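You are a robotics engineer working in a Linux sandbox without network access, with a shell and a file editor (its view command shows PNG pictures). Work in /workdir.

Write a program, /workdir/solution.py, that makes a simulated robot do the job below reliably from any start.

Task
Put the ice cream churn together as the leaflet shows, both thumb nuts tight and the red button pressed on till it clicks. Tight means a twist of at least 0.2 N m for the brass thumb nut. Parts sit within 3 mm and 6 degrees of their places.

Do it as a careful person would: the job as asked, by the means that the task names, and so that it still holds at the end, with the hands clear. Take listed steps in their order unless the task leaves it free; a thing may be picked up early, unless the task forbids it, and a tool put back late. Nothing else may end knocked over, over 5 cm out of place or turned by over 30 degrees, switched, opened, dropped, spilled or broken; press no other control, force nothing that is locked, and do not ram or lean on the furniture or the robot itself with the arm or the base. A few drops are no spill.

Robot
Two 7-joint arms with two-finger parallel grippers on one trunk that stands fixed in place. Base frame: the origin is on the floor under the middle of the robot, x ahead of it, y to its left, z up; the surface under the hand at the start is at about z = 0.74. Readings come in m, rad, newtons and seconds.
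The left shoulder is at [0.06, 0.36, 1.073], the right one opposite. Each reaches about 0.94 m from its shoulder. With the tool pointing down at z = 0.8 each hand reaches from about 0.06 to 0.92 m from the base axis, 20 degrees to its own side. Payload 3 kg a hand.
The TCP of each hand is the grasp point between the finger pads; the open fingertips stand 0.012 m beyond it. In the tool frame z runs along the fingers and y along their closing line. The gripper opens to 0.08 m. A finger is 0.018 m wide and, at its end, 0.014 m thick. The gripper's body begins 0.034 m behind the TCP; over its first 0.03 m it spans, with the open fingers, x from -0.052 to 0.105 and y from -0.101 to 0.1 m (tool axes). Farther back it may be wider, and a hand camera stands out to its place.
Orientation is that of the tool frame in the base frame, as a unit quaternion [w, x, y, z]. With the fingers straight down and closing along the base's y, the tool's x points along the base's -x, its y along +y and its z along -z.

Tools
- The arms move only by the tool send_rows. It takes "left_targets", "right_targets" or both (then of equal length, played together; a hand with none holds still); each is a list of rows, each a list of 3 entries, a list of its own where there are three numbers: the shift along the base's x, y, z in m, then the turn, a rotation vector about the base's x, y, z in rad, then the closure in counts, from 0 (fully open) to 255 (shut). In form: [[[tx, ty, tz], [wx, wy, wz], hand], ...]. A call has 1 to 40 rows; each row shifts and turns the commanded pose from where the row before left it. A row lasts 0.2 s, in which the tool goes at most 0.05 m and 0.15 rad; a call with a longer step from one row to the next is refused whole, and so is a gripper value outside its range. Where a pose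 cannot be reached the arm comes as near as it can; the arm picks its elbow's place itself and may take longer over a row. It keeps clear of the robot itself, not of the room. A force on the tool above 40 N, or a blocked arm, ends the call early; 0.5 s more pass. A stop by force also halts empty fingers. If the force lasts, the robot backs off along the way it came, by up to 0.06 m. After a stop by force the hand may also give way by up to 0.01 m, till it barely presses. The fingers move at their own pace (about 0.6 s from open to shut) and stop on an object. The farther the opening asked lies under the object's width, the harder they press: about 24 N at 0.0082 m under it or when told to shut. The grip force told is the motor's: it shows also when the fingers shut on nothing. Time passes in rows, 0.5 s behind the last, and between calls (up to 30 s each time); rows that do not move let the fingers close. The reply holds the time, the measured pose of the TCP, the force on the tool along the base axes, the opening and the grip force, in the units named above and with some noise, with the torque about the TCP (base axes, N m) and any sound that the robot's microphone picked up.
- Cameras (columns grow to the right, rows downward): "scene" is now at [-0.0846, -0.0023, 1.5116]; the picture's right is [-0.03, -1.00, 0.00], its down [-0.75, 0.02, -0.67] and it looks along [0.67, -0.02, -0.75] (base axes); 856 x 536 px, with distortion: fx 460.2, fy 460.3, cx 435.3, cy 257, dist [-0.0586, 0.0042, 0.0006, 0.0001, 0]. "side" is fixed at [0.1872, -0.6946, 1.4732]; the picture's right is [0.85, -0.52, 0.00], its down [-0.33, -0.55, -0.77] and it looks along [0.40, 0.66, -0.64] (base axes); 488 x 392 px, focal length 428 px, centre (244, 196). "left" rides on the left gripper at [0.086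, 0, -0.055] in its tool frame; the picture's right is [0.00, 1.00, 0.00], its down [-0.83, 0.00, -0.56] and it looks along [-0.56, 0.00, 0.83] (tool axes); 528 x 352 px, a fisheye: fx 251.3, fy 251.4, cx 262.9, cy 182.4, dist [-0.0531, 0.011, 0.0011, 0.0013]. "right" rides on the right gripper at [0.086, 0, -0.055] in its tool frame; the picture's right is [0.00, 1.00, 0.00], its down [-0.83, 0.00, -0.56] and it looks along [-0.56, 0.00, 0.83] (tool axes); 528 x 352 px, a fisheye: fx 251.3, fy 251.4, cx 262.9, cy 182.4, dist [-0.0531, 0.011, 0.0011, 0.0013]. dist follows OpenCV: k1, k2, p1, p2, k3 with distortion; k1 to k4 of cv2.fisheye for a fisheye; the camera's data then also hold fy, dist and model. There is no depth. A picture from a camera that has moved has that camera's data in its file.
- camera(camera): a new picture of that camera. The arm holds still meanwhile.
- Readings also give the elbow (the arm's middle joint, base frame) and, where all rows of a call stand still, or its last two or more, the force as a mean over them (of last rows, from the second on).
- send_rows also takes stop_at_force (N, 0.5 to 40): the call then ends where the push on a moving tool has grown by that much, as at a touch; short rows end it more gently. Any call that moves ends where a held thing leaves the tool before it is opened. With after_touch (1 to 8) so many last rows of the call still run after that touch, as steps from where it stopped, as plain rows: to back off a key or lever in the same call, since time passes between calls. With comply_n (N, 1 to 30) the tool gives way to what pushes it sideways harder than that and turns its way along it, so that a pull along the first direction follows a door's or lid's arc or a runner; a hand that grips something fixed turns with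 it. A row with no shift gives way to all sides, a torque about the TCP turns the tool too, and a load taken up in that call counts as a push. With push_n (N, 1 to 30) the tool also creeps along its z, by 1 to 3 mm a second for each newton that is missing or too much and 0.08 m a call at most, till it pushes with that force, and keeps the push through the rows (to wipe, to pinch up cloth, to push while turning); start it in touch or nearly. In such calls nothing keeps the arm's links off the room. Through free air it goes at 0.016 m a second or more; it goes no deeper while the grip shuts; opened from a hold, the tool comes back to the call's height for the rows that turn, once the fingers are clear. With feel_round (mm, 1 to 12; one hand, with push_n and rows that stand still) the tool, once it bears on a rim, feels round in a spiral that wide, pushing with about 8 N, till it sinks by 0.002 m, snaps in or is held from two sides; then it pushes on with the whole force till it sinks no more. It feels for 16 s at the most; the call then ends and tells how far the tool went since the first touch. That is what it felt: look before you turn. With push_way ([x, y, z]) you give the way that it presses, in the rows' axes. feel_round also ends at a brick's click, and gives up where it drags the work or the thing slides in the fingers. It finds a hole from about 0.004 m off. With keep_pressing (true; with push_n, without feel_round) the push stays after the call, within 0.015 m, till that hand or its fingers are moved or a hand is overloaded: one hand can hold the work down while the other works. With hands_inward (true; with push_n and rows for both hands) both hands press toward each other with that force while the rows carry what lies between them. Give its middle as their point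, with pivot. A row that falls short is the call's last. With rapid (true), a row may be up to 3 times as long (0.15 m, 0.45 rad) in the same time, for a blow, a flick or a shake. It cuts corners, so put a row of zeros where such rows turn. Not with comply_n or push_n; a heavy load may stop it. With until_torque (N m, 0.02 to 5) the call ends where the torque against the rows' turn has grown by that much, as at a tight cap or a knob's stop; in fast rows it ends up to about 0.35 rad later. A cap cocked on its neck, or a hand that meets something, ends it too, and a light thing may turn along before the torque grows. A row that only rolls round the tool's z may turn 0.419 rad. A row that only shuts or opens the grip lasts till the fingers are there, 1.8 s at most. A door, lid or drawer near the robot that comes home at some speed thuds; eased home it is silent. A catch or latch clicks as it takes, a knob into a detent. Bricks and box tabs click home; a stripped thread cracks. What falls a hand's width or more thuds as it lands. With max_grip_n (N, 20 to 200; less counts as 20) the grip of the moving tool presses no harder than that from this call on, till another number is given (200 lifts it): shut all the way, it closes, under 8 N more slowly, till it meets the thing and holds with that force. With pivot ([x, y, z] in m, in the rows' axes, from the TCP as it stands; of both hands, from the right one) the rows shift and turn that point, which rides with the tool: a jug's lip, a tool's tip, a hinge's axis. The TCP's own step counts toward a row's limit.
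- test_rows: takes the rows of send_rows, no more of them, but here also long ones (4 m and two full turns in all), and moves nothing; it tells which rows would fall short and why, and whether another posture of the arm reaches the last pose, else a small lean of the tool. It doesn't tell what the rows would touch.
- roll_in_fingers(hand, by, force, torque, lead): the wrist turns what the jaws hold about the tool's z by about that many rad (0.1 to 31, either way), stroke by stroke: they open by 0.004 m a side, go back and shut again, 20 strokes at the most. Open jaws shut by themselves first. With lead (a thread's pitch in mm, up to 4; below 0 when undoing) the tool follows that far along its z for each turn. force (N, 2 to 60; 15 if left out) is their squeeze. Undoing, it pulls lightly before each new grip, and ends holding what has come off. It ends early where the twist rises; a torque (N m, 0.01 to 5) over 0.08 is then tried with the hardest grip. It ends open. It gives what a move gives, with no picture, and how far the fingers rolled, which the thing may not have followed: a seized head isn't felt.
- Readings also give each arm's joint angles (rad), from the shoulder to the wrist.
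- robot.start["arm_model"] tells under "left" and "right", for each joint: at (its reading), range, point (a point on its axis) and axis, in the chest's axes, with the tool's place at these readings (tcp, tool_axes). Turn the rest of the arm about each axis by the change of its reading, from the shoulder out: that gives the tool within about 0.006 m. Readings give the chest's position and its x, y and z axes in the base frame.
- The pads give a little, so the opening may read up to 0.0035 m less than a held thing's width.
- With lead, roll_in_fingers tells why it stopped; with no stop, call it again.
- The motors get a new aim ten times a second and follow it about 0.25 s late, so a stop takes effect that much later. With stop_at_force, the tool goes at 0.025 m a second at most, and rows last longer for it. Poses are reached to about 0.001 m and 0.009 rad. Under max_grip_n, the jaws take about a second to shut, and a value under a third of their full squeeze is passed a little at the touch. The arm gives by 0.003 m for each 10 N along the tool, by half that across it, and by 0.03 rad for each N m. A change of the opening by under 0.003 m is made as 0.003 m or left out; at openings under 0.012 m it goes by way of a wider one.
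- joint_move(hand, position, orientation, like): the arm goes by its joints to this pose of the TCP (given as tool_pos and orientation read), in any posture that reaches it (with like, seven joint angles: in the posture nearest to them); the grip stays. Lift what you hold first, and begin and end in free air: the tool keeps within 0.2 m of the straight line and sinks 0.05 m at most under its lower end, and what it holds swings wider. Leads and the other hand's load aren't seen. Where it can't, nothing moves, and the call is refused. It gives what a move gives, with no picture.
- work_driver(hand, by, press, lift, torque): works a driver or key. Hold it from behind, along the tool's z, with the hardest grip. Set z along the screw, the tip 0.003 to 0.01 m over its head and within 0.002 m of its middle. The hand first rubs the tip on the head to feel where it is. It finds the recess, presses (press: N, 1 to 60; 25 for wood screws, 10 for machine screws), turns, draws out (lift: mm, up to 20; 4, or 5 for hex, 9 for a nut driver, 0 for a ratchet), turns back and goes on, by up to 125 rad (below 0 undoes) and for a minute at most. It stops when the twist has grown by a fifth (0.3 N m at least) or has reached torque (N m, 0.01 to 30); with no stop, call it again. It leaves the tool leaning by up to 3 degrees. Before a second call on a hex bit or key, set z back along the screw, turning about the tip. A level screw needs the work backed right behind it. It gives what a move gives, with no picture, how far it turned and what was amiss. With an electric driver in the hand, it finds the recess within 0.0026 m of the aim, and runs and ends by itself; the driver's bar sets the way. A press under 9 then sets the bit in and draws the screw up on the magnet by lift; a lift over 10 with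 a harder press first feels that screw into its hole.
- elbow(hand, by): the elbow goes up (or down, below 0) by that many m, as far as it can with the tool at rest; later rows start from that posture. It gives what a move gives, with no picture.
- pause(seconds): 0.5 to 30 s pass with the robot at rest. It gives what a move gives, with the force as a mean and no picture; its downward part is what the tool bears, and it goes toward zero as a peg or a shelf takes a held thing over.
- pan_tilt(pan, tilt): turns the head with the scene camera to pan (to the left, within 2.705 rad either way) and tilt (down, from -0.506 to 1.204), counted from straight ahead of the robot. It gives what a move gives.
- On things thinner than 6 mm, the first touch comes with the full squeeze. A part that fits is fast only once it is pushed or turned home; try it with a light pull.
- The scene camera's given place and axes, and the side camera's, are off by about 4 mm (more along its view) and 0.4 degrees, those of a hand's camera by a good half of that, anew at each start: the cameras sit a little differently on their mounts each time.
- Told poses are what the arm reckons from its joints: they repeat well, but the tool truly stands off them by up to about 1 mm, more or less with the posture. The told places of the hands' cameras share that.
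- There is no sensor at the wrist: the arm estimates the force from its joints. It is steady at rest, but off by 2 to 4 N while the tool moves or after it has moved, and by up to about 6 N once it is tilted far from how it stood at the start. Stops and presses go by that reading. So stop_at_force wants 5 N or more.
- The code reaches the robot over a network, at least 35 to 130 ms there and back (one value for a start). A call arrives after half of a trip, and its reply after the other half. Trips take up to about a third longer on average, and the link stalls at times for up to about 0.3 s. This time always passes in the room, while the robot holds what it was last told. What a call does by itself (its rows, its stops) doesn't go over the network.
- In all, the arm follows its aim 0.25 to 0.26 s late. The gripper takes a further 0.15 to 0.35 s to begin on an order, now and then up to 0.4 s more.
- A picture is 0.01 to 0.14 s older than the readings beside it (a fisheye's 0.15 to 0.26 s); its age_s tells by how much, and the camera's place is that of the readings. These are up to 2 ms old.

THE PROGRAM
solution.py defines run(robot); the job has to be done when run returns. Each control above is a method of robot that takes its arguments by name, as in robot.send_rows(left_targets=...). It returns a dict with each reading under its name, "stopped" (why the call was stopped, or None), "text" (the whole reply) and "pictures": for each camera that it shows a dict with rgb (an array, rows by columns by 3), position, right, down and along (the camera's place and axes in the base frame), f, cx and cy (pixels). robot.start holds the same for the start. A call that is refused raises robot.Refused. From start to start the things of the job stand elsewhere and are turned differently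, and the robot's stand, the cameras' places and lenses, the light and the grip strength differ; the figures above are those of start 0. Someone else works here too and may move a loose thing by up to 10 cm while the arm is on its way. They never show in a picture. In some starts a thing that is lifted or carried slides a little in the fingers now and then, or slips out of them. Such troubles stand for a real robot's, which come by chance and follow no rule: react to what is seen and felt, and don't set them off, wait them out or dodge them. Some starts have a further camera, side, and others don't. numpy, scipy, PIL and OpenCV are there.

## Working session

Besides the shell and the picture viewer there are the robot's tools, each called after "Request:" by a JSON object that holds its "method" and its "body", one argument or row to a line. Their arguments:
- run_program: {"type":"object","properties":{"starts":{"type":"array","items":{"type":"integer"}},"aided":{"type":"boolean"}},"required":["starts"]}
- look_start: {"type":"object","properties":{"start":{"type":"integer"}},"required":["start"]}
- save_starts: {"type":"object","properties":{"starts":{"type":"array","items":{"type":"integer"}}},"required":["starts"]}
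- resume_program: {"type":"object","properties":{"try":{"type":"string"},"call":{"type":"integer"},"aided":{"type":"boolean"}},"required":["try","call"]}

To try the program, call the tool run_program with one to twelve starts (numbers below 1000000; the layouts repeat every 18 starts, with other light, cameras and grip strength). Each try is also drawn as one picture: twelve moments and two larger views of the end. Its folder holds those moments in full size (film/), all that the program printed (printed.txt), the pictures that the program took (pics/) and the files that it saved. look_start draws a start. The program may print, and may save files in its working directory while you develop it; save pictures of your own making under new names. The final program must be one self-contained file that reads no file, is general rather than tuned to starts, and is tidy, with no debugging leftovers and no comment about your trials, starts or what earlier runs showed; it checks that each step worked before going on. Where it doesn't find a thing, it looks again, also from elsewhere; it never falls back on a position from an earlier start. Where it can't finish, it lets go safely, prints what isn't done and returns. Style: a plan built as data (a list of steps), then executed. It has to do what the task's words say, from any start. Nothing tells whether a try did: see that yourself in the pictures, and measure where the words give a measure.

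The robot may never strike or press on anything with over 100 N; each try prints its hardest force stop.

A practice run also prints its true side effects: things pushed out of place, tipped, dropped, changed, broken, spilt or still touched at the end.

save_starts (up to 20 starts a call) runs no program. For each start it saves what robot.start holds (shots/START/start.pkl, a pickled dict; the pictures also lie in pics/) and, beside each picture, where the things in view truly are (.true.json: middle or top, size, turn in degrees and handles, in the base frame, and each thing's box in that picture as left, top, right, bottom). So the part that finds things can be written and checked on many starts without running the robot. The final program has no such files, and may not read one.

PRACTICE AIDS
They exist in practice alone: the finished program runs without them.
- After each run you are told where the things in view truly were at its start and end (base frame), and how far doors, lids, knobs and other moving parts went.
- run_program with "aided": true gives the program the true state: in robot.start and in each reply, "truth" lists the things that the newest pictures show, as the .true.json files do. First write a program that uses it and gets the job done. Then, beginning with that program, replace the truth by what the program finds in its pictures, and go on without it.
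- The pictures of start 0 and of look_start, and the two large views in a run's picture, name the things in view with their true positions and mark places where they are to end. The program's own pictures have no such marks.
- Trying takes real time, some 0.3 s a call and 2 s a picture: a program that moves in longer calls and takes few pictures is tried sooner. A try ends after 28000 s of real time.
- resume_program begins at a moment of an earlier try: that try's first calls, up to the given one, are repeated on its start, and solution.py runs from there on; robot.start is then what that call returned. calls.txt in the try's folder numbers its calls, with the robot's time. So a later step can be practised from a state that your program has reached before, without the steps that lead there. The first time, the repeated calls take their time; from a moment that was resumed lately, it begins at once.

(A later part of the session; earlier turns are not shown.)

```bash
cd /workdir && cat src/d_arm.py; cat dev/debug.py dev/x_fall.py dev/build.sh
```

```text
# ---------------------------------------------------------------- the arms

class Mishap(Exception):
    """Something did not go as planned; the step may be tried again."""


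class Astray(Mishap):
    """A part has left the fingers and may be anywhere near."""

    def __init__(self, thing, how):
        super().__init__(f"the {thing.name} {how}")
        self.thing = thing


FULLY_OPEN = 0.08
FINGERTIP = 0.012  # beyond the TCP
CAMERA_MOUNT = pose((0.086, 0, -0.055), rot(y=-0.5959) @ rot(z=np.pi / 2))
UPPER_ARM, FOREARM, WRIST_BACK, WRIST_ASIDE = 0.3266, 0.3928, 0.207, 0.088
ROLL_MIDDLE, ROLL_SPAN = 0.785, 2.7
PLAIN_POSTURE = [0, 0.3, 0, 1.5, 0, 1.3, 0]
HAND_BOXES = MM * np.array([  # x, y and z limits in the tool's frame
    [-21, 21, -103, 103, -65, -33], [-30, 30, -104, 104, -150, -65], [-53, -20, -18, 18, -77, -39],
    [73, 107, -14, 14, -80, -45], [25, 85, -7, 7, -96, -62], [-45, 45, -45, 45, -290, -105]])
FINGER_BOXES = MM * np.array([  # y counted from the pad's face
    [-9, 9, 0, 15, -6, 12.5], [-10, 10, 9, 19, -12, -4], [-10, 10, 9, 24, -22, -12], [-11, 11, 4, 26, -33, -22]])
FOREARM_BOX = MM * np.array([[-60, 390, -120, 120, -62, 62]])
FAR = 0.03  # larger clearances are all alike


def box_clearance(boxes, frame, points):
    local = apply(inv(frame), points)
    local = local[np.all((local > boxes[:, ::2].min(0) - FAR) & (local < boxes[:, 1::2].max(0) + FAR), axis=1)]
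    outside = np.maximum(np.maximum(boxes[:, None, ::2] - local, local - boxes[:, None, 1::2]), 0)
    return np.sqrt(np.einsum("bnk,bnk->bn", outside, outside).min(initial=FAR ** 2))


def hand_boxes(opening):
    finger = FINGER_BOXES + np.array([0, 0, 1, 1, 0, 0]) * opening / 2
    return np.vstack([HAND_BOXES, finger, finger[:, [0, 1, 3, 2, 4, 5]] * [1, 1, -1, -1, 1, 1]])


def backed_off(tool, distance=0.025):
    return tool @ pose(-distance * UP)


def hand_over_table(tool, opening):
    heights = hand_boxes(opening).reshape(-1, 3, 2) * tool[2, :3, None]
    return tool[2, 3] + heights.min(2).sum(1).min() - TABLE_Z


def lift_for(tool, width):
    """By how much the hand, opened for a thing of this width, has to be raised to clear the table."""
    return max(2 * MM - hand_over_table(tool, width + GAPE), 0)


class Arm:
    def __init__(self, robot, name, sounds):
        self.robot, self.name, self.sounds = robot, name, sounds
        self.side = 1 if name == "left" else -1
        self.shoulder = np.add(robot.start["chest position"], robot.start["arm_model"][name]["point"][0])
        self.home = pose(self.shoulder + (0.3, 0.33 * self.side, 0.1), rot(z=0.3 * self.side) @ DOWN)
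        self.ready = pose(self.shoulder + (0.56, 0, 0.08), DOWN)  # here the upper arm stands upright
        self.reply = robot.start
        self.aim = self.tool
        self.closure = 0
        self.correction = None  # of the camera on its mount
        self.thing = None       # what the fingers hold
        self.hold = None        # its pose in the tool's frame
        self.width = None       # and its width between the pads

    def read(self, key):
        return self.reply[f"{self.name}_{key}"]

    @property
    def tool(self):
        return pose(self.read("tool_pos"), Rotation.from_quat(np.roll(self.read("orientation"), -1)).as_matrix())

    @property
    def wound(self):
        return self.lean_and_yaw(self.tool)[2]

    @property
    def swivel(self):
        """How far the elbow has swung out to the side."""
        return abs(self.read("joint angles")[2])

    # -- what the arm can reach

    def lean_and_yaw(self, tool):
        """The tool's lean from straight down, its yaw as the wrist can take it, and how far the wrist is wound."""
        axis = np.cross(-UP, tool[:3, 2])
        lean = unit(axis) * np.arctan2(np.linalg.norm(axis), -tool[2, 2])
        away = tool[:3, 3] - self.shoulder
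        middle = np.arctan2(away[1], away[0]) - self.side * ROLL_MIDDLE
        wound = wrap(yaw_of(rot(*lean).T @ tool[:3, :3] @ DOWN) - middle)
        return lean, middle + wound, wound

    def forearm(self, tool):
        """The forearm's frame at the wrist with the elbow up, and how much farther the arm could stretch."""
        back = tool[:3, 3] - WRIST_BACK * tool[:3, 2]
        home = self.shoulder - back
        wrist = back + WRIST_ASIDE * unit(home - (home @ tool[:3, 2]) * tool[:3, 2])
        span, inward = np.linalg.norm(self.shoulder - wrist), unit(self.shoulder - wrist)
        aside = unit(np.cross(UP, inward))
        bend = np.arccos(np.clip((span ** 2 + FOREARM ** 2 - UPPER_ARM ** 2) / (2 * span * FOREARM), -1, 1))
        axes = np.column_stack([inward, aside, np.cross(inward, aside)]) @ rot(y=-bend)
        return pose(wrist, axes), UPPER_ARM + FOREARM - span

    def drawn_in(self, tool, spare):
        """The pose, moved towards the shoulder on its level as far as it takes to have it in reach."""
        inward = unit((self.shoulder - tool[:3, 3]) * (1, 1, 0))
        return shifted(tool, 1.1 * max(spare - self.forearm(tool)[1], 0) * inward)

    def strain(self, tool):
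        """How awkward a pose is for the arm; infinite out of its reach."""
        lean, _, wound = self.lean_and_yaw(tool)
        spare = self.forearm(tool)[1]
        if not 0.008 < spare < 0.48 or abs(wound) > ROLL_SPAN or np.linalg.norm(lean) > 1.1:
            return np.inf
        return 0.004 / spare + 0.3 * (wound / ROLL_SPAN) ** 4 + 2 * np.linalg.norm(lean)

    def clearance(self, tool, opening, points):
        return min(box_clearance(hand_boxes(opening), tool, points),
                   box_clearance(FOREARM_BOX, self.forearm(tool)[0], points))

    def between(self, start, goal, shift, turn):
        """Poses from start to goal in steps no longer than shift and turn."""
        ends = [np.r_[frame[:3, 3], np.append(*self.lean_and_yaw(frame)[:2])] for frame in (start, goal)]
        change = ends[1] - ends[0]
        count = max(np.linalg.norm(change[:3]) / shift, (np.linalg.norm(change[3:6]) + abs(change[6])) / turn)
        return [pose(x[:3], rot(*x[3:6]) @ rot(z=x[6]) @ DOWN) for x in np.linspace(*ends, int(count) + 2)[1:]]

    def rows_through(self, poses, shift, turn=0.14):
        path = [self.aim]
        for goal in poses:
            path += self.between(path[-1], goal, shift, turn)
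        return [[(b[:3, 3] - a[:3, 3]).tolist(), rotvec(b[:3, :3] @ a[:3, :3].T).tolist(), self.closure]
                for a, b in zip(path, path[1:])]

    def can_follow(self, poses):
        try:
            reply = self.robot.test_rows(**{f"{self.name}_targets": self.rows_through(poses, 0.5, 1.0)})
        except self.robot.Refused:
            return False
        return not any("fall short" in key for key in reply)

    # -- moving

    def send(self, rows, **options):
        """Plays the rows and tells why they were stopped, if they were."""
        for first in range(0, len(rows), 40):
            self.reply = self.robot.send_rows(**{f"{self.name}_targets": rows[first:first + 40]}, **options)
            self.sounds.extend(line for line in self.reply["text"].splitlines() if line.startswith("heard"))
            if self.reply["stopped"]:
                break
        stopped = self.reply["stopped"]
        for shift, turn, _ in rows:
            self.aim = pose(self.aim[:3, 3] + shift, rot(*turn) @ self.aim[:3, :3])
        if stopped:
            self.aim = self.tool
        if self.thing and ("left the tool" in (stopped or "") or self.read("opening") < 0.2 * self.width):
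            thing, self.thing = self.thing, None
            thing.frame = self.tool @ self.hold
            raise Astray(thing, "is not in the fingers")
        return stopped

    def follow(self, poses, shift=0.04):
        """Moves through free air."""
        stopped = self.send(self.rows_through(poses, shift) + self.still(1))
        miss = np.linalg.norm((self.tool - self.aim)[:3, 3])
        if miss > 3 * MM:
            self.aim = self.tool
        if stopped or miss > 10 * MM:
            if "out of reach" in self.reply["text"]:
                self.raise_elbow()
            raise Mishap(f"the {self.name} arm did not get there ({stopped or 'out of reach'})")

    def settle(self, goal, within=0.4 * MM, lever=0.03):
        """Brings the TCP, or the foot of what it holds, exactly to its place at a pose.

        Each correction rides on a small hop, since the arm ignores short ways. A turn counts as at the lever's end."""
        point = self.hold[:3, 3] if self.thing else np.zeros(3)
        self.follow([goal], 0.01)
        for gain in (1, 0.7, 0.5, 0.5, 0.5):
            shift, turn = apply(goal, point) - apply(self.tool, point), rotvec(goal @ inv(self.tool))[2]
            if np.linalg.norm(np.append(shift * (1, 1, 0.3), turn * lever)) < within:
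                break
            aim = pose(self.aim[:3, 3] + gain * shift, rot(z=gain * turn) @ self.aim[:3, :3])
            hop = shifted(aim, 3 * MM * UP) @ pose(rotation=rot(z=0.02 * np.sign(turn)))
            self.follow([hop, hop, aim])

    def lower(self, height, force=7.0, pace=1.5 * MM):
        """Goes down gently to a height or till something bears; gives the height that it came to."""
        aim = self.aim
        if self.send(self.rows_through([shifted(aim, (height - self.tool[2, 3]) * UP)], pace), stop_at_force=force):
            self.aim = at_height(aim, self.tool[2, 3])
        return self.tool[2, 3]

    def roll(self, angle, pace, lead=0.0, **options):
        """Turns the upright hand about its axis, following a thread's lead; gives how far it got and why it stopped."""
        count, before = int(abs(angle) / pace) + 1, self.wound
        turn = -self.aim[:3, 2] * angle / count
        stopped = self.send([[[0, 0, lead * angle / count], turn.tolist(), self.closure]] * count, **options)
        return self.wound - before, stopped

    def still(self, count):
        return [[[0, 0, 0], [0, 0, 0], self.closure]] * count

    def open(self, opening):
        closure = int(round(255 * (1 - min(opening / FULLY_OPEN, 1))))
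        if closure != self.closure:
            self.closure = closure
            self.send(self.still(1))

    def shut(self, squeeze=200):
        self.closure = 255
        self.send(self.still(1), max_grip_n=squeeze)

    def grips(self):
        return abs(self.read("opening") - self.width) < min(4 * MM, 0.8 * self.width) and self.read("grip_force") > 5

    def raise_elbow(self):
        self.reply = self.robot.elbow(hand=self.name, by=0.3)
        self.aim = self.tool

    def unwind(self):
        """Reaches out from the ready pose by the joints, so as to take up the plain posture again."""
        self.reply = self.robot.joint_move(hand=self.name, position=(self.ready[:3, 3] + (0.1, 0, 0)).tolist(),
                                           orientation=[0, 0, 1, 0], like=PLAIN_POSTURE)
        self.aim = self.tool

    # -- looking

    def look(self):
        view = View(self.robot.camera(camera=self.name)["pictures"][self.name])
        tool = view.told @ inv(CAMERA_MOUNT)
        fingers = [(shape, tool @ pose((0, side * self.read("opening") / 2, 0))) for side, shape in FINGERS.items()]
        if self.correction is None:
            self.correction = self.calibrate(view, fingers)
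        view.frame, view.screens = view.told @ self.correction, [*fingers, (PALM, tool)]
        return view

    @staticmethod
    def calibrate(view, fingers):
        """How the camera sits on its mount, from where it sees the fingers."""
        def frames_at(x):
            return [view.told @ inv(nudge(x)) @ inv(view.told) @ frame for _, frame in fingers]

        slack = slack_of((2, 2, 3), (0.1, 0.2, 0.2))
        return nudge(align(view, [shape for shape, _ in fingers], frames_at, (), slack, (12, 8, 4, 2, 1.5))[0])



# ======== development logging
import time as _time, traceback as _tb, pickle as _pk, re as _re, sys as _sys
np.set_printoptions(precision=2, suppress=True, linewidth=200)
cv2.setNumThreads(1)
_log = open('log.txt', 'w'); _print = print
def L(*a): _print(*a, file=_log, flush=True)
def print(*a): L('PRINT', *a)
_SN = {id(k.shape): n for n, k in KINDS.items()}
_TN = {'wooden churn pail':'pail','churn can':'can','churn paddle':'paddle','blue can lid':'lid','red churn bridge':'bridge','churn crank':'crank','brass thumb nut':'nut','red crank button':'button'}
def _ps(T): return f"({T[0,3]*1e3:.1f},{T[1,3]*1e3:.1f},{T[2,3]*1e3-740:.1f}) yaw {np.degrees(yaw_of(T)):.1f} tilt {np.degrees(tilt_of(T)):.1f}"
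class _Robot:
    def __init__(s, r): s.r = r; s.start = r.start; s.Refused = r.Refused; s.n = 0; s.seen = set(); s.job = None
    def __getattr__(s, name):
        def call(**k):
            _dump(s)
            r = getattr(s.r, name)(**k); s.n += 1
            h = k.get('hand') or ('left' if 'left_targets' in k else 'right' if 'right_targets' in k else None)
            o = {a: (len(b) if 'targets' in a else b) for a, b in k.items()}
            who = [f.name for f in _tb.extract_stack()[:-1] if f.filename.endswith('solution.py') and f.name not in ('run','send','follow','call','w','<lambda>','<genexpr>','do','attempt')][-3:]
            t = f"#{s.n} {name.replace('send_rows','')} {'>'.join(who)} {str(o).replace('_targets','').replace(chr(39),'')}"
            if h and h + '_tool_pos' in r:
                p = np.array(r[h + '_tool_pos']) * 1e3
                t += f" t={r['clock']} ({p[0]:.1f},{p[1]:.1f},{p[2]-740:.1f}) F{r[h+'_force']} Tz{r[h+'_torque'][2]} o={r[h+'_opening']*1e3:.1f} g={r[h+'_grip_force']} q7={','.join('%.1f'%a for a in r[h+'_joint angles'])}"
            ex = [l for l in r['text'].split('\n') if not _re.match(r'(left|right)(_| joints)|chest|head|clock|taken|stops so far', l)]
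            L(t.replace(', ', ','), ' | '.join(ex).replace("the force on the tool changed by as much as was asked; the commanded pose now lies on the row's line, as far along as the tool got", 'touch'))
            if name == 'camera':
                _pk.dump(r['pictures'][k['camera']], open(f'v{s.n:03d}.pk', 'wb'))
            for x in r.get('truth', []):
                key = (x['name'], *x['centre'], x['yaw'], x['tilt'])
                if x['name'] in _TN and key not in s.seen:
                    s.seen.add(key); L(f"      TRUE {_TN[x['name']]} ({x['centre'][0]*1e3:.0f},{x['centre'][1]*1e3:.0f}) z {x['foot_top_z'][0]*1e3-740:.0f}..{x['foot_top_z'][1]*1e3-740:.0f} yaw {x['yaw']} tilt {x['tilt']}")
            return r
        return call
_states = open('states.pk', 'wb')
def _dump(s):
    j = s.job
    if j is None: return
    plain = lambda o: {k: v for k, v in vars(o).items() if k not in ('robot', 'reply', 'kind', 'thing', 'arms', 'things', 'pail', 'parts')}
    _pk.dump((s.n, plain(j), [plain(t) for t in j.things], [(plain(a), j.things.index(a.thing) if a.thing else None) for a in j.arms]), _states); _states.flush()
def restore(robot, run, n):
    import glob
    f = open(glob.glob(f'/workdir/runs/*{run}')[0] + '/states.pk', 'rb')
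    while True:
        x = _pk.load(f)
        if x[0] == n: break
    robot.n = n
    if 'left_tool_pos' not in robot.start: robot.start = robot.pause(seconds=.5)
    robot.start = dict(robot.start, arm_model=_pk.load(open('/workdir/shots/0/start.pkl', 'rb'))['arm_model'])
    j = Job(robot); vars(j).update(x[1])
    for t, d in zip(j.things, x[2]): vars(t).update(d)
    for a, (d, k) in zip(j.arms, x[3]): vars(a).update(d); a.thing = None if k is None else j.things[k]
    return j
_init = Job.__init__
def _i(s, robot): _init(s, robot); robot.job = s
Job.__init__ = _i
_fit = fit
def fit(view, shape, frame, others, slack, axes=None, reaches=(6, 4, 2.5, 1.5), riders=()):
    F, q = _fit(view, shape, frame, others, slack, axes, reaches, riders)
    who = _sys._getframe(2).f_code.co_name
    if who not in ('detect', '<listcomp>'):
        A = np.eye(3) if axes is None else axes[:3, :3].T; piv = frame[:3, 3] if axes is None else axes[:3, 3]
        L(f"    fit {who} {_SN.get(id(shape))} q={q:.2f} {_ps(F)} d={(A@(apply(F@inv(frame),piv)-piv)*1e3).round(1)} r={(A@np.degrees(rotvec(F@inv(frame)))).round(1)}")
        if who == 'confirm' and slack[2]: L('PRINT SEATED', _SN.get(id(shape)), (inv(_R.job.pail.frame) @ F)[:3, 3] * 1000, round(q, 2))
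        v = view; _pk.dump((_R.n, who, _SN.get(id(shape)), frame, F, q, v.frame, [(_SN.get(id(a)), b) for a, b in [*others, *((s, F @ T) for s, T in riders)]], [b for a, b in v.screens], slack, axes), _fits); _fits.flush()
    return F, q
_open = Arm.open
def _o(s, opening):
    before, shut = s.read('torque')[2], s.closure == 255
    _open(s, opening)
    f = _sys._getframe(1)
    if shut and opening and f.f_code.co_name == 'screw_down': L('PRINT TWIST', round(f.f_locals['thread'] - f.f_locals['step'].turned, 1), round(before - s.read('torque')[2], 2))
Arm.open = _o
_fits = open('fits.pk', 'wb')
_detect = detect
def detect(view, kind, *a):
    t = _time.process_time(); r = _detect(view, kind, *a)
    L(f"    detect {_SN.get(id(kind.shape))} {_time.process_time()-t:.1f}s", '; '.join(f'{q:.2f} {_ps(F)}' for F, q in r[:2])); return r
_cal = Arm.calibrate
def _c(view, fingers):
    C = _cal(view, fingers); L('    calib', C[:3, 3] * 1e3, np.degrees(rotvec(C))); return C
Arm.calibrate = staticmethod(_c)
_run = run
def run(robot):
    global _R
    _R = _Robot(robot)
    try: _run(_R)
    except BaseException: L(_tb.format_exc())
    _dump(_R); L('END cpu', _time.process_time())

def topple(j, th, wanted, rng):
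    shape = th.kind.shape
    G = th.handles()
    for places in itertools.islice(j.free_places(th, th.middle), 0, 40, 4):
        found = []
        for grasp, angle in itertools.product(G, np.radians((-75, 75))):
            tip = pose(shape.centre, rot(*angle * grasp.frame[:3, 1])) @ pose(-shape.centre)
            lift = lift_for(shape.grounded(th.frame @ tip) @ grasp.frame, grasp.width)
            if th.name == 'crank' and abs(grasp.frame[0, 1]) < .95: continue
            if abs(tilt_of(th.frame @ tip) - wanted) < 0.33 and lift < 12 * MM:
                found += j.transfers(th, th.frame, [shifted(shape.grounded(p @ tip), lift * UP) for p in places], itertools.product(j.arms, [grasp]))
        found = sorted(found, key=lambda t: t.cost + rng.uniform(0, 1.5))
        if j.move(th, found): return True
    return False

def run(robot):
    j, plan = Job(robot), make_plan()
    j.get_ready()
    rng = np.random.default_rng(int(robot.start['left_tool_pos'][0] * 1e4))
    steps = {s.part: s for s in plan}
    for name in ('crank', 'paddle', 'nut', 'button', 'can'):
        step = steps[name]; th = j.named(name)[0]
        try:
            for wanted in (np.pi / 2, np.pi)[:1 + (name in ('nut', 'button'))]:
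                for k in range(3):
                    try:
                        if not topple(j, th, wanted, rng): print('prelude no way')
                        th.fallen = True; j.inspect(th)
                        break
                    except Mishap as m:
                        print('prelude', m); j.recover(step, m); j.find([th])
            last = Astray(th, 'was let fall')
            for k in range(5):
                try:
                    j.recover(step, last)
                    if k == 0: print('FOUND', name, None if th.frame is None else _ps(th.frame))
                    if name == 'nut':
                        o = j.named('nut')[1]; j.named = lambda n, f=Job.named: [t for t in f(j, n) if t is not o]
                    arm, _ = j.fetch(step); print('OK', name); j.put_back(arm); break
                except (Mishap, robot.Refused) as m:
                    print(m); last = m
        except (Mishap, robot.Refused) as m:
            print('GAVE UP', m)
    j.withdraw()
#!/bin/bash
# build.sh [debug [extra.py]]
cd /workdir; cat src/*.py > solution.py
[ -n "$1" ] && cat $2 dev/debug.py >> solution.py
python3 -c "import ast;ast.parse(open('/workdir/solution.py').read())"; wc -l solution.py
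```

```bash
cd /workdir && cat dev/fl.py dev/lg.py dev/zo.py dev/st.py | head -120; ls runs | tail -14
```

```text
# fl.py NNN : summary of the falling experiment
import sys,glob,re,itertools
for d in sorted(glob.glob(f'/workdir/runs/{sys.argv[1]}_*'),key=lambda d:int(d.split('start')[1])):
    out=[];n=0;true={}
    for l in open(d+'/log.txt'):
        m=re.match(r'#(\d+)',l); n=int(m[1]) if m else n
        m=re.search(r'TRUE (\w+) (\S+) z (\S+) yaw \S+ tilt (\S+)',l)
        if m: true[m[1]]=f'{m[2]} z{m[3]} t{float(m[4]):.0f}'
        if 'set_down>lower' in l: out.append((n,'set'))
        if l.startswith('PRINT FOUND'):
            w=l.split(); m=re.search(r'\((\S+),(\S+),(\S+)\).*tilt (\S+)',l)
            out.append((n,f"\n   {w[2]} true {true.get(w[2])} seen "+(f'({float(m[1]):.0f},{float(m[2]):.0f}) t{float(m[4]):.0f}' if m else '-')))
        elif l.startswith('PRINT'): out.append((n,re.sub(r'(the )?(crank|paddle|nut|button|lid|bridge|can)\b ?','',l[6:].strip().replace('no hand can bring','nohand').replace('to the pail',''))[:60].strip()))
        elif re.match(r'\S*(Error|Exit|Refused|Mishap)',l): out.append((n,'!! '+l.strip()[:150]))
    o=[]
    for k,g in itertools.groupby(out,key=lambda x:x[1]):
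        g=list(g); o.append(k+(f' x{len(g)}' if len(g)>1 else '')+(f'@{g[0][0]}' if k not in('OK',) else ''))
    print(d.split('start')[1]+':',re.sub(r'OK; set( x\d)?@\d+','OK','; '.join(o)))
# lg.py run from to [skip-regex]
import sys,re,glob
f=glob.glob(f'/workdir/runs/*{sys.argv[1]}/log.txt')[0]; a,b=int(sys.argv[2]),int(sys.argv[3]); skip=sys.argv[4] if len(sys.argv)>4 else 'ZZZZ'
n=0; out=[]
for l in open(f):
    m=re.match(r'#(\d+)',l); n=int(m[1]) if m else n
    if not a<=n<=b or re.search(' camera |>park|every row is in|'+skip,l): continue
    l=re.sub(r' q7=\S+| t=\S+|the commanded pose is now the measured one|\((left|right) hand\)','',l.strip()); l=re.sub(' +',' ',l)
    if not m: l=f' {n} '+l
    if '>settle' in l:
        k=len(out)
        while k and 'TRUE' in out[k-1]: k-=1
        if k and '>settle' in out[k-1]: out=out[:k-1]
    out.append(l[:420])
print('\n'.join(out))
# zo.py cols run:n:name ... zoom on the named thing's last fit in picture n (raw)
exec(open('/workdir/dev/lib.py').read())
ims=[]
for a in sys.argv[2:]:
    r,n,name,*o=a.split(':'); r=r.replace('/','_start')
    f=[f for f in fits_of(r) if f['n']==int(n) and f['name']==name][-1]; v=view_of(f); s=shape_named(name)
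    p=v.project(apply(f['after'],s.corners)); c=(p.min(0)+p.max(0))/2; h=int(np.ptp(p,axis=0).max()*.75)+3
    box=[int(c[0])-h,int(c[1])-h,int(c[0])+h,int(c[1])+h]
    im=cv2.resize(draw(v,[(s,f['after'])] if o else [],box,max(1,120//h),False),(220,220),interpolation=cv2.INTER_CUBIC); cv2.putText(im,a.split('/')[1],(3,15),0,.45,(0,255,255),1); ims.append(im)
tile(ims,int(sys.argv[1]))
exec(open('/workdir/dev/lib.py').read())
class FR:
    class Refused(Exception): pass
    def __init__(s): s.start=pickle.load(open('/workdir/shots/0/start.pkl','rb'))
def state(run,n):
    f=open(rundir(run)+'/states.pk','rb')
    while True:
        x=pickle.load(f)
        if x[0]>=n: break
    j=Job(FR()); vars(j).update(x[1])
    for t,d in zip(j.things,x[2]): vars(t).update(d)
    for a,(d,k) in zip(j.arms,x[3]): vars(a).update(d); a.thing=None if k is None else j.things[k]
    return j
def show(j):
    for t in j.things: print('  ',t.name,None if t.frame is None else ps(t.frame))
021_start4
021_start5
021_start6
021_start8
022_start1
023_start1
024_start1
024_start10
024_start11
024_start3
024_start4
024_start5
024_start6
024_start8
```

```bash
cd /workdir && for s in 1 3 5 8; do echo "== $s"; grep -E "PRINT|crank q=|detect crank|TRUE crank" runs/*024_start$s/log.txt | cut -c1-150 | head -42; done
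```

```text
== 1
      TRUE crank (702,57) z 0..44 yaw -70.0 tilt 0
    detect crank 4.0s 0.49 (703.8,-233.0,0.0) yaw -80.5 tilt 0.0; 0.48 (703.7,-233.1,0.0) yaw -80.7 tilt 0.0
    detect crank 6.6s 0.97 (692.8,80.2,0.0) yaw -70.7 tilt 0.0; 0.47 (397.0,-84.3,0.0) yaw -85.9 tilt 0.0
    detect crank 0.5s 0.24 (700.2,42.8,0.0) yaw 90.6 tilt 0.0; 0.21 (706.3,47.2,0.0) yaw 101.6 tilt 0.0
    detect crank 2.3s 0.92 (692.3,82.2,0.0) yaw -70.2 tilt 0.0; 0.49 (699.9,85.0,0.0) yaw -78.2 tilt 0.0
PRINT prelude no way
    fit refine crank q=0.77 (691.9,83.7,-0.7) yaw -70.5 tilt 0.0 d=[-0.3  1.4 -0.7] r=[ 0.   0.  -0.4]
    detect crank 5.7s 0.77 (691.9,83.7,0.0) yaw -70.5 tilt 0.0; 0.54 (716.3,42.1,14.0) yaw 106.7 tilt 94.2
    detect crank 24.7s 0.68 (692.3,82.5,0.0) yaw -70.1 tilt 0.0; 0.68 (692.3,82.5,0.0) yaw -70.1 tilt 0.0
PRINT FOUND crank None
    detect crank 16.2s 0.57 (743.0,32.0,19.7) yaw -178.9 tilt 152.8; 0.55 (307.6,429.3,13.0) yaw -132.3 tilt 90.2
    detect crank 30.3s 0.95 (461.0,-365.5,19.7) yaw 110.0 tilt 152.8; 0.95 (461.4,-365.3,19.7) yaw 110.9 tilt 152.9
    fit refine crank q=0.00 (461.4,-365.7,19.7) yaw 112.0 tilt 152.8 d=[ 0.4 -0.2 -0. ] r=[-0.  -0.   1.9]
    detect crank 1.3s 
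    detect crank 17.4s 0.49 (387.9,-320.6,12.9) yaw -180.0 tilt 88.6; 0.37 (396.0,-333.3,0.0) yaw 176.8 tilt 0.0
PRINT the crank is not where it was
    detect crank 15.2s 0.57 (743.5,31.7,19.8) yaw -177.5 tilt 151.5; 0.56 (308.4,430.2,13.0) yaw -132.2 tilt 90.3
    detect crank 29.2s 0.95 (692.8,80.7,0.0) yaw -70.6 tilt 0.0; 0.95 (692.8,80.7,0.0) yaw -70.7 tilt 0.0
    fit refine crank q=0.74 (692.3,84.1,-0.6) yaw -70.5 tilt 0.0 d=[-0.4  3.4 -0.6] r=[0.  0.  0.2]
    detect crank 6.9s 0.74 (692.3,84.1,0.0) yaw -70.5 tilt 0.0; 0.55 (717.1,41.6,14.1) yaw 106.2 tilt 94.4
    fit refine crank q=0.96 (692.1,84.2,0.2) yaw -70.1 tilt 0.0 d=[-0.2  0.1  0.2] r=[0.  0.  0.4]
    detect crank 7.5s 0.96 (692.1,84.2,0.0) yaw -70.1 tilt 0.0; 0.96 (692.1,84.2,0.0) yaw -70.1 tilt 0.0
    fit refine crank q=0.96 (692.4,84.4,0.3) yaw -70.2 tilt 0.0 d=[0.3 0.2 0.3] r=[-0.   0.  -0.1]
    detect crank 8.2s 0.97 (692.4,84.4,0.0) yaw -70.2 tilt 0.0; 0.96 (692.4,84.4,0.0) yaw -70.2 tilt 0.0
    fit take crank q=0.73 (691.9,84.9,0.2) yaw -70.3 tilt 0.0 d=[-0.5  0.3  0.2] r=[ 0.  -0.  -0.1]
      TRUE crank (750,49) z 22..66 yaw 65.0 tilt 0
    fit check_hold crank q=0.86 (739.0,22.3,22.6) yaw 64.4 tilt 0.4 d=[-1.3  0.4 -0.1] r=[ 0.4 -0.1  0.3]
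    fit check_hold crank q=0.90 (738.8,22.7,23.0) yaw 64.8 tilt 0.0 d=[-1.   0.4 -3.8] r=[ 0.2  0.3 -0. ]
    fit check_hold crank q=0.33 (740.9,20.7,16.3) yaw 60.5 tilt 8.4 d=[-1.  -0.2 -7.7] r=[-1.8 -7.8  4.2]
      TRUE crank (749,50) z 4..49 yaw 65.0 tilt 0
      TRUE crank (749,50) z 0..44 yaw 65.0 tilt 0
    fit refine crank q=0.91 (738.1,22.7,0.1) yaw 65.1 tilt 0.0 d=[ 0.5 -1.3  0.1] r=[-0.  -0.   0.6]
    detect crank 7.9s 0.91 (738.2,22.7,0.0) yaw 65.1 tilt 0.0; 0.91 (738.1,22.7,0.0) yaw 65.1 tilt 0.0
    fit refine crank q=0.89 (738.5,23.5,1.0) yaw 64.9 tilt 0.0 d=[0.3 0.8 1. ] r=[ 0.  -0.  -0.2]
    detect crank 6.3s 0.89 (738.5,23.5,0.0) yaw 64.9 tilt 0.0; 0.89 (738.5,23.5,0.0) yaw 64.9 tilt 0.0
    fit refine crank q=0.91 (738.2,24.0,1.0) yaw 64.9 tilt 0.0 d=[-0.2  0.5  1. ] r=[ 0. -0.  0.]
    detect crank 8.4s 0.90 (738.2,24.0,0.0) yaw 64.9 tilt 0.0; 0.52 (737.1,21.6,21.2) yaw 64.8 tilt 159.2
      TRUE crank (750,50) z 0..44 yaw 66.0 tilt 0
    fit take crank q=0.63 (739.8,24.6,0.1) yaw 65.3 tilt 0.0 d=[1.4 0.6 0.1] r=[ 0.  -0.   0.4]
PRINT OK crank
      TRUE crank (747,51) z 22..66 yaw 21.0 tilt 0
    fit check_hold crank q=0.81 (722.3,40.0,22.4) yaw 20.9 tilt 0.3 d=[ 0.   0.5 -0.1] r=[ 0.1 -0.2 -0.1]
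== 3
      TRUE crank (612,302) z 0..44 yaw 86.0 tilt 0
    detect crank 3.7s 0.88 (610.2,273.7,0.0) yaw 86.3 tilt 0.0; 0.88 (610.3,273.7,0.0) yaw 86.4 tilt 0.0
    fit refine crank q=0.96 (609.1,273.3,-1.0) yaw 86.2 tilt 0.0 d=[-1.1 -0.4 -1. ] r=[ 0.  -0.  -0.1]
    fit refine crank q=0.96 (608.2,273.2,-0.3) yaw 86.2 tilt 0.0 d=[-0.9 -0.1 -0.3] r=[-0. -0. -0.]
      TRUE crank (612,303) z 0..44 yaw 86.0 tilt 0
    fit take crank q=0.91 (608.7,273.4,0.2) yaw 86.6 tilt 0.1 d=[0.5 0.2 0.2] r=[-0.1  0.   0.4]
      TRUE crank (601,300) z 21..77 yaw 97.0 tilt 75
    fit check_hold crank q=0.78 (623.6,275.8,35.6) yaw 96.7 tilt 74.7 d=[-0.  -0.1 -0.2] r=[-0.7 -0.1 -0.3]
    fit check_hold crank q=0.80 (623.2,276.1,36.8) yaw 96.9 tilt 75.4 d=[ 0.9 -0.2 -4.4] r=[-0.4  0.6  0.3]
    fit check_hold crank q=0.21 (639.0,279.0,32.9) yaw 102.7 tilt 82.7 d=[-9.5  0.6  0.2] r=[ 0.1  8.  -7.7]
      TRUE crank (601,300) z 3..60 yaw 98.0 tilt 75
      TRUE crank (601,301) z -2..54 yaw 98.0 tilt 75
      TRUE crank (601,301) z -5..29 yaw 111.0 tilt 86
    fit refine crank q=0.30 (624.0,277.6,12.0) yaw 84.4 tilt 84.1 d=[ 0.6  1.2 -0.5] r=[ 21.6  -7.2 -16.3]
    detect crank 6.1s 0.76 (630.8,281.9,12.9) yaw 110.9 tilt 87.0; 0.76 (630.8,281.9,12.9) yaw 110.9 tilt 87.0
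    detect crank 19.8s 0.66 (630.9,282.1,14.1) yaw 111.2 tilt 87.5; 0.59 (428.4,162.0,13.0) yaw -148.6 tilt 90.0
PRINT FOUND crank None
    detect crank 16.0s 0.74 (895.6,-46.7,13.3) yaw 7.7 tilt 91.3; 0.58 (380.7,474.8,13.0) yaw 45.6 tilt 90.1
    detect crank 27.8s 0.62 (297.0,93.9,13.0) yaw 33.8 tilt 90.3; 0.58 (942.6,-457.2,19.4) yaw 75.3 tilt 156.3
    detect crank 23.8s 0.60 (330.5,-127.9,12.9) yaw 172.4 tilt 90.0; 0.60 (310.5,-125.3,13.0) yaw -7.6 tilt 89.9
    detect crank 26.6s 0.81 (1011.8,-152.9,12.8) yaw 133.6 tilt 80.2; 0.77 (320.5,226.7,13.0) yaw -132.1 tilt 90.2
    fit refine crank q=0.02 (1012.4,-157.2,12.8) yaw 136.0 tilt 80.1 d=[ 0.5 -4.3  0. ] r=[-0.1  0.   2.5]
    detect crank 1.4s 0.25 (991.8,-126.3,13.7) yaw 173.1 tilt 92.8; 0.23 (983.1,-113.5,13.1) yaw -178.8 tilt 90.5
    detect crank 8.0s 0.46 (1105.8,-150.2,20.3) yaw -169.5 tilt 158.2; 0.45 (1105.8,-150.3,20.4) yaw -166.9 tilt 158.2
PRINT the crank is not where it was
    detect crank 18.5s 0.62 (876.8,17.0,20.1) yaw -161.0 tilt 145.9; 0.52 (623.4,292.4,19.7) yaw 153.7 tilt 152.4
    detect crank 27.9s 0.61 (621.9,-456.6,19.4) yaw 106.6 tilt 156.8; 0.61 (339.2,122.2,13.0) yaw 33.8 tilt 90.0
    detect crank 25.6s 0.65 (269.6,-119.2,13.0) yaw -7.7 tilt 90.1; 0.60 (391.5,-135.6,13.0) yaw 172.3 tilt 90.0
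    detect crank 29.7s 0.83 (309.9,213.5,13.0) yaw -131.8 tilt 90.1; 0.73 (881.7,24.9,20.2) yaw 158.8 tilt 142.5
    fit refine crank q=0.09 (309.9,215.5,13.0) yaw -125.1 tilt 88.1 d=[0.  1.9 0. ] r=[1.2 1.5 6.6]
    detect crank 0.2s 
    detect crank 18.8s 0.66 (256.3,309.2,13.0) yaw 52.7 tilt 90.1; 0.63 (263.4,318.4,13.0) yaw 52.8 tilt 90.1
PRINT the crank is not where it was
    detect crank 16.2s 0.56 (621.9,278.1,19.5) yaw 137.6 tilt 155.3; 0.52 (624.8,297.2,0.0) yaw 155.7 tilt 0.0
    detect crank 30.0s 0.63 (294.7,92.4,13.0) yaw 33.8 tilt 90.2; 0.60 (846.0,-459.5,19.4) yaw 81.7 tilt 156.3
    detect crank 27.5s 0.59 (329.5,-127.9,13.0) yaw 172.5 tilt 89.9; 0.57 (309.5,-125.3,12.9) yaw -7.6 tilt 89.9
    detect crank 30.0s 0.90 (984.6,-126.3,12.7) yaw 132.2 tilt 78.8; 0.73 (347.3,255.6,13.1) yaw -132.3 tilt 90.4
    fit refine crank q=0.06 (989.4,-131.5,12.7) yaw 124.2 tilt 80.0 d=[ 4.8 -5.1 -0. ] r=[-0.1 -1.5 -8. ]
    detect crank 1.7s 0.06 (939.9,-101.1,12.9) yaw 1.7 tilt 89.5
    detect crank 11.7s 0.30 (987.5,-100.6,12.9) yaw -176.3 tilt 84.8; 0.27 (893.2,-47.5,0.0) yaw -6.2 tilt 0.0
PRINT the crank is not where it was
    detect crank 16.5s 0.64 (898.3,-46.9,13.1) yaw 8.5 tilt 90.6; 0.60 (875.1,7.5,20.0) yaw 177.7 tilt 147.0
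== 5
      TRUE crank (549,-127) z 0..44 yaw -103.0 tilt 0
    detect crank 4.7s 0.96 (556.1,-105.8,0.0) yaw -103.5 tilt 0.0; 0.96 (556.1,-105.8,0.0) yaw -103.4 tilt 0.0
    detect crank 0.8s 0.12 (548.0,-129.5,0.0) yaw -114.1 tilt 0.0
    detect crank 2.3s 0.60 (552.3,-97.9,0.0) yaw -102.1 tilt 0.0; 0.59 (489.5,-123.2,0.0) yaw -33.4 tilt 0.0
    fit refine crank q=0.18 (559.6,-104.3,0.0) yaw -106.8 tilt 0.0 d=[3.5 1.5 0. ] r=[-0.  -0.  -3.3]
    detect crank 1.3s 0.79 (553.1,-97.1,0.0) yaw -102.5 tilt 0.0; 0.79 (553.1,-97.1,0.0) yaw -102.5 tilt 0.0
    fit refine crank q=0.76 (553.0,-96.7,-0.1) yaw -102.5 tilt 0.0 d=[-0.2  0.4 -0.1] r=[-0. -0.  0.]
    detect crank 1.6s 0.73 (553.0,-96.6,0.0) yaw -102.5 tilt 0.0; 0.73 (553.0,-96.6,0.0) yaw -102.5 tilt 0.0
      TRUE crank (549,-126) z 0..44 yaw -103.0 tilt 0
    fit take crank q=0.76 (553.2,-96.5,0.0) yaw -102.3 tilt 0.1 d=[0.2 0.4 0. ] r=[-0.  -0.   0.2]
      TRUE crank (526,-176) z 21..57 yaw 122.0 tilt 75
    fit check_hold crank q=0.67 (557.4,-189.3,32.6) yaw 122.0 tilt 74.7 d=[2.4 0.7 0.1] r=[-0.3  0.1 -0. ]
    fit check_hold crank q=0.73 (559.0,-189.2,32.4) yaw 120.7 tilt 74.6 d=[ 0.4  0.9 -1. ] r=[0.8 0.2 0.9]
    fit check_hold crank q=0.46 (571.0,-177.7,28.2) yaw 125.8 tilt 76.6 d=[-7.2 -0.4 -4.3] r=[-4.  -1.6 -2.2]
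      TRUE crank (527,-176) z 6..42 yaw 122.0 tilt 75
      TRUE crank (527,-176) z 1..37 yaw 122.0 tilt 75
      TRUE crank (523,-177) z -5..29 yaw 117.0 tilt 86
    fit refine crank q=0.63 (556.1,-189.9,12.3) yaw 120.6 tilt 78.2 d=[-1.2 -1.  -0.1] r=[-3.6 -5.8 -0.7]
    detect crank 6.5s 0.78 (554.0,-191.9,13.4) yaw 117.4 tilt 86.7; 0.56 (551.1,-194.1,15.9) yaw 113.9 tilt 95.6
    detect crank 17.2s 0.72 (553.2,-192.4,14.0) yaw 117.8 tilt 87.7; 0.57 (669.8,-71.1,12.9) yaw -139.8 tilt 86.9
PRINT FOUND crank (553.2,-192.4,14.0) yaw 117.8 tilt 87.7
    fit refine crank q=0.80 (554.1,-192.4,12.5) yaw 117.1 tilt 86.7 d=[ 0.9  0.  -1.6] r=[-0.3  0.9 -0.7]
    detect crank 6.3s 0.76 (554.3,-192.3,12.9) yaw 117.4 tilt 86.3; 0.55 (551.4,-194.7,14.4) yaw 114.0 tilt 93.9
    fit refine crank q=0.72 (554.2,-192.3,11.3) yaw 117.4 tilt 82.6 d=[ 0.1  0.1 -2.3] r=[-2.1  3.5 -0.1]
    detect crank 5.3s 0.50 (540.1,-199.7,13.8) yaw 125.5 tilt 93.5; 0.45 (537.5,-209.4,12.8) yaw -4.4 tilt 82.0
    detect crank 24.5s 0.63 (416.1,-99.4,13.0) yaw -101.3 tilt 89.9; 0.45 (537.5,-209.4,12.8) yaw -4.4 tilt 82.0
PRINT the crank is not where it was
    detect crank 20.0s 0.79 (767.3,-239.4,12.9) yaw 160.1 tilt 85.4; 0.76 (744.7,-230.7,12.9) yaw -21.2 tilt 85.4
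    detect crank 25.0s 0.92 (597.3,-596.0,19.4) yaw 109.5 tilt 155.9; 0.90 (594.3,-595.7,19.4) yaw 105.7 tilt 155.6
    fit refine crank q=0.00 (598.1,-595.3,19.4) yaw 112.2 tilt 156.0 d=[ 0.8  0.6 -0. ] r=[-0.   0.   2.6]
    detect crank 0.0s 
    detect crank 8.9s 0.35 (622.7,-639.4,11.7) yaw 178.7 tilt 64.8; 0.31 (634.7,-640.7,20.5) yaw -91.1 tilt 111.4
PRINT the crank is not where it was
    detect crank 18.6s 0.83 (732.8,-226.6,12.9) yaw 160.4 tilt 86.5; 0.81 (777.5,-243.4,12.9) yaw 159.7 tilt 85.4
    detect crank 27.9s 0.57 (947.9,-596.9,19.5) yaw 87.3 tilt 154.9; 0.57 (387.4,112.2,13.0) yaw -176.5 tilt 90.0
    detect crank 26.3s 0.65 (662.6,521.4,22.0) yaw -110.1 tilt 159.5; 0.64 (279.4,-203.9,13.0) yaw -21.7 tilt 90.2
    detect crank 25.2s 0.65 (851.3,-588.7,20.7) yaw 74.1 tilt 158.4; 0.62 (462.5,-243.1,12.7) yaw -91.2 tilt 78.1
    detect crank 19.3s 0.73 (620.5,4.5,12.9) yaw -81.4 tilt 85.6; 0.72 (403.6,-300.4,12.9) yaw 133.9 tilt 89.9
    fit refine crank q=0.00 (622.1,4.6,12.9) yaw -85.8 tilt 85.9 d=[1.6 0.  0. ] r=[ 0.   0.2 -4.4]
    detect crank 1.9s 0.05 (626.5,-15.2,0.0) yaw 173.0 tilt 0.0; 0.03 (618.1,-25.4,0.0) yaw 164.3 tilt 0.0
    detect crank 16.3s 0.45 (699.9,106.1,13.1) yaw -125.7 tilt 90.5; 0.35 (630.2,-135.2,14.1) yaw 72.8 tilt 94.4
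PRINT the crank is not where it was
== 8
      TRUE crank (573,-165) z 0..44 yaw 105.0 tilt 0
    detect crank 3.4s 0.98 (594.2,-190.1,0.0) yaw 105.5 tilt 0.0; 0.96 (594.3,-190.0,0.0) yaw 105.8 tilt 0.0
    fit refine crank q=0.15 (598.9,-189.5,0.1) yaw 117.2 tilt 0.0 d=[4.7 0.6 0.1] r=[-0.  -0.  11.7]
    detect crank 1.5s 0.96 (581.1,-193.8,0.0) yaw 105.5 tilt 0.0; 0.96 (581.0,-193.8,0.0) yaw 105.5 tilt 0.0
    fit refine crank q=0.95 (581.3,-193.8,-0.0) yaw 105.5 tilt 0.0 d=[ 0.2  0.  -0. ] r=[ 0. -0. -0.]
      TRUE crank (573,-166) z 0..44 yaw 105.0 tilt 0
    fit take crank q=0.89 (581.6,-194.9,0.0) yaw 105.2 tilt 0.0 d=[ 0.3 -1.1  0. ] r=[-0.  -0.  -0.3]
      TRUE crank (571,-150) z 26..82 yaw 94.0 tilt 75
    fit check_hold crank q=0.93 (594.4,-178.3,55.7) yaw 94.0 tilt 75.3 d=[-1.1 -0.2 -0. ] r=[-0.1  0.1  0.2]
    fit check_hold crank q=0.92 (594.3,-178.2,55.9) yaw 93.9 tilt 75.5 d=[-1.4 -0.3 -2.8] r=[-0.4  0.3 -0.1]
    fit check_hold crank q=0.30 (605.6,-173.9,50.1) yaw 103.7 tilt 61.9 d=[ 1.1  0.  -7.6] r=[  0.3 -13.2  -9.5]
      TRUE crank (572,-149) z 10..66 yaw 95.0 tilt 75
      TRUE crank (572,-149) z 4..60 yaw 95.0 tilt 75
      TRUE crank (579,-157) z -5..29 yaw 107.0 tilt 86
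    fit refine crank q=0.14 (589.4,-176.8,10.2) yaw 103.0 tilt 68.4 d=[-10.8  -2.3 -28.1] r=[-15.3   6.5   5. ]
    detect crank 6.0s 0.36 (595.9,-181.6,15.4) yaw 100.4 tilt 83.7; 0.28 (602.0,-121.3,12.9) yaw 147.9 tilt 88.9
    detect crank 14.0s 0.82 (609.0,-178.8,12.9) yaw 106.6 tilt 86.7; 0.82 (609.0,-178.8,12.9) yaw 106.6 tilt 86.7
    detect crank 15.3s 0.81 (609.3,-178.3,14.2) yaw 106.9 tilt 87.8; 0.56 (336.6,-122.7,13.0) yaw 173.8 tilt 90.2
PRINT FOUND crank (609.3,-178.3,14.2) yaw 106.9 tilt 87.8
    fit refine crank q=0.87 (609.4,-178.8,13.7) yaw 107.2 tilt 86.3 d=[ 0.1 -0.4 -0.6] r=[-1.1  1.2  0.2]
    detect crank 7.0s 0.83 (609.0,-179.0,13.4) yaw 106.8 tilt 86.8; 0.83 (609.0,-179.0,13.4) yaw 106.8 tilt 86.8
    fit refine crank q=0.82 (609.1,-178.6,12.2) yaw 107.2 tilt 86.2 d=[-0.4  0.2 -2.5] r=[ 1.9  0.7 -0. ]
    detect crank 5.5s 0.70 (608.2,-178.5,13.2) yaw 108.2 tilt 81.6; 0.70 (608.2,-178.4,13.2) yaw 108.3 tilt 81.6
    fit refine crank q=0.85 (609.5,-179.2,11.7) yaw 106.9 tilt 84.9 d=[ 0.4 -0.6 -1.2] r=[-1.   1.1 -0.4]
    detect crank 5.5s 0.56 (595.5,-185.2,14.1) yaw 121.3 tilt 94.6; 0.36 (598.8,-184.3,12.9) yaw 102.9 tilt 85.7
      TRUE crank (580,-158) z -4..29 yaw 107.0 tilt 87
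    fit take crank q=0.86 (609.8,-179.7,13.1) yaw 108.1 tilt 84.9 d=[ 0.2 -0.2 -0. ] r=[ 0.  -0.   1.2]
      TRUE crank (499,-148) z 20..71 yaw 112.0 tilt 13
    fit check_hold crank q=0.95 (515.4,-173.8,25.0) yaw 112.4 tilt 11.7 d=[-0.9  0.4  0. ] r=[-0.1 -0.1  0.1]
    fit check_hold crank q=0.95 (515.7,-173.9,24.7) yaw 112.0 tilt 12.6 d=[-1.3  0.3 -2.7] r=[-0.3 -1.1  0.4]
    fit check_hold crank q=0.30 (511.1,-175.5,20.8) yaw 105.9 tilt 21.1 d=[-0.4 -0.3 -8. ] r=[-4.7 -9.4  4.5]
      TRUE crank (499,-149) z 4..55 yaw 112.0 tilt 13
      TRUE crank (499,-149) z -1..50 yaw 112.0 tilt 13
      TRUE crank (504,-147) z 0..44 yaw 112.0 tilt 0
    fit refine crank q=0.94 (515.1,-174.6,-0.5) yaw 111.9 tilt 0.0 d=[ 0.1  0.9 -0.5] r=[ 0.  -0.  -0.6]
    detect crank 7.6s 0.96 (515.1,-174.6,0.0) yaw 111.9 tilt 0.0; 0.94 (515.1,-174.6,0.0) yaw 111.9 tilt 0.0
      TRUE crank (551,-174) z 0..44 yaw 85.0 tilt 0
      TRUE crank (552,-174) z 0..44 yaw 85.0 tilt 0
PRINT the left arm did not get there (stopped in row 2 (left hand): the force on the tool passed its limit at 40 N (the readings are from after the st
    fit refine crank q=0.00 (517.1,-173.0,-0.0) yaw 115.3 tilt 0.0 d=[ 1.9  1.5 -0. ] r=[-0.   0.   3.4]
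    detect crank 3.3s 0.35 (503.3,-175.0,0.0) yaw 31.8 tilt 0.0; 0.34 (495.3,-154.4,0.0) yaw 10.7 tilt 0.0
    detect crank 13.2s 0.76 (389.6,-126.4,13.0) yaw 150.3 tilt 90.3; 0.72 (549.6,-203.5,0.0) yaw 85.4 tilt 0.0
```

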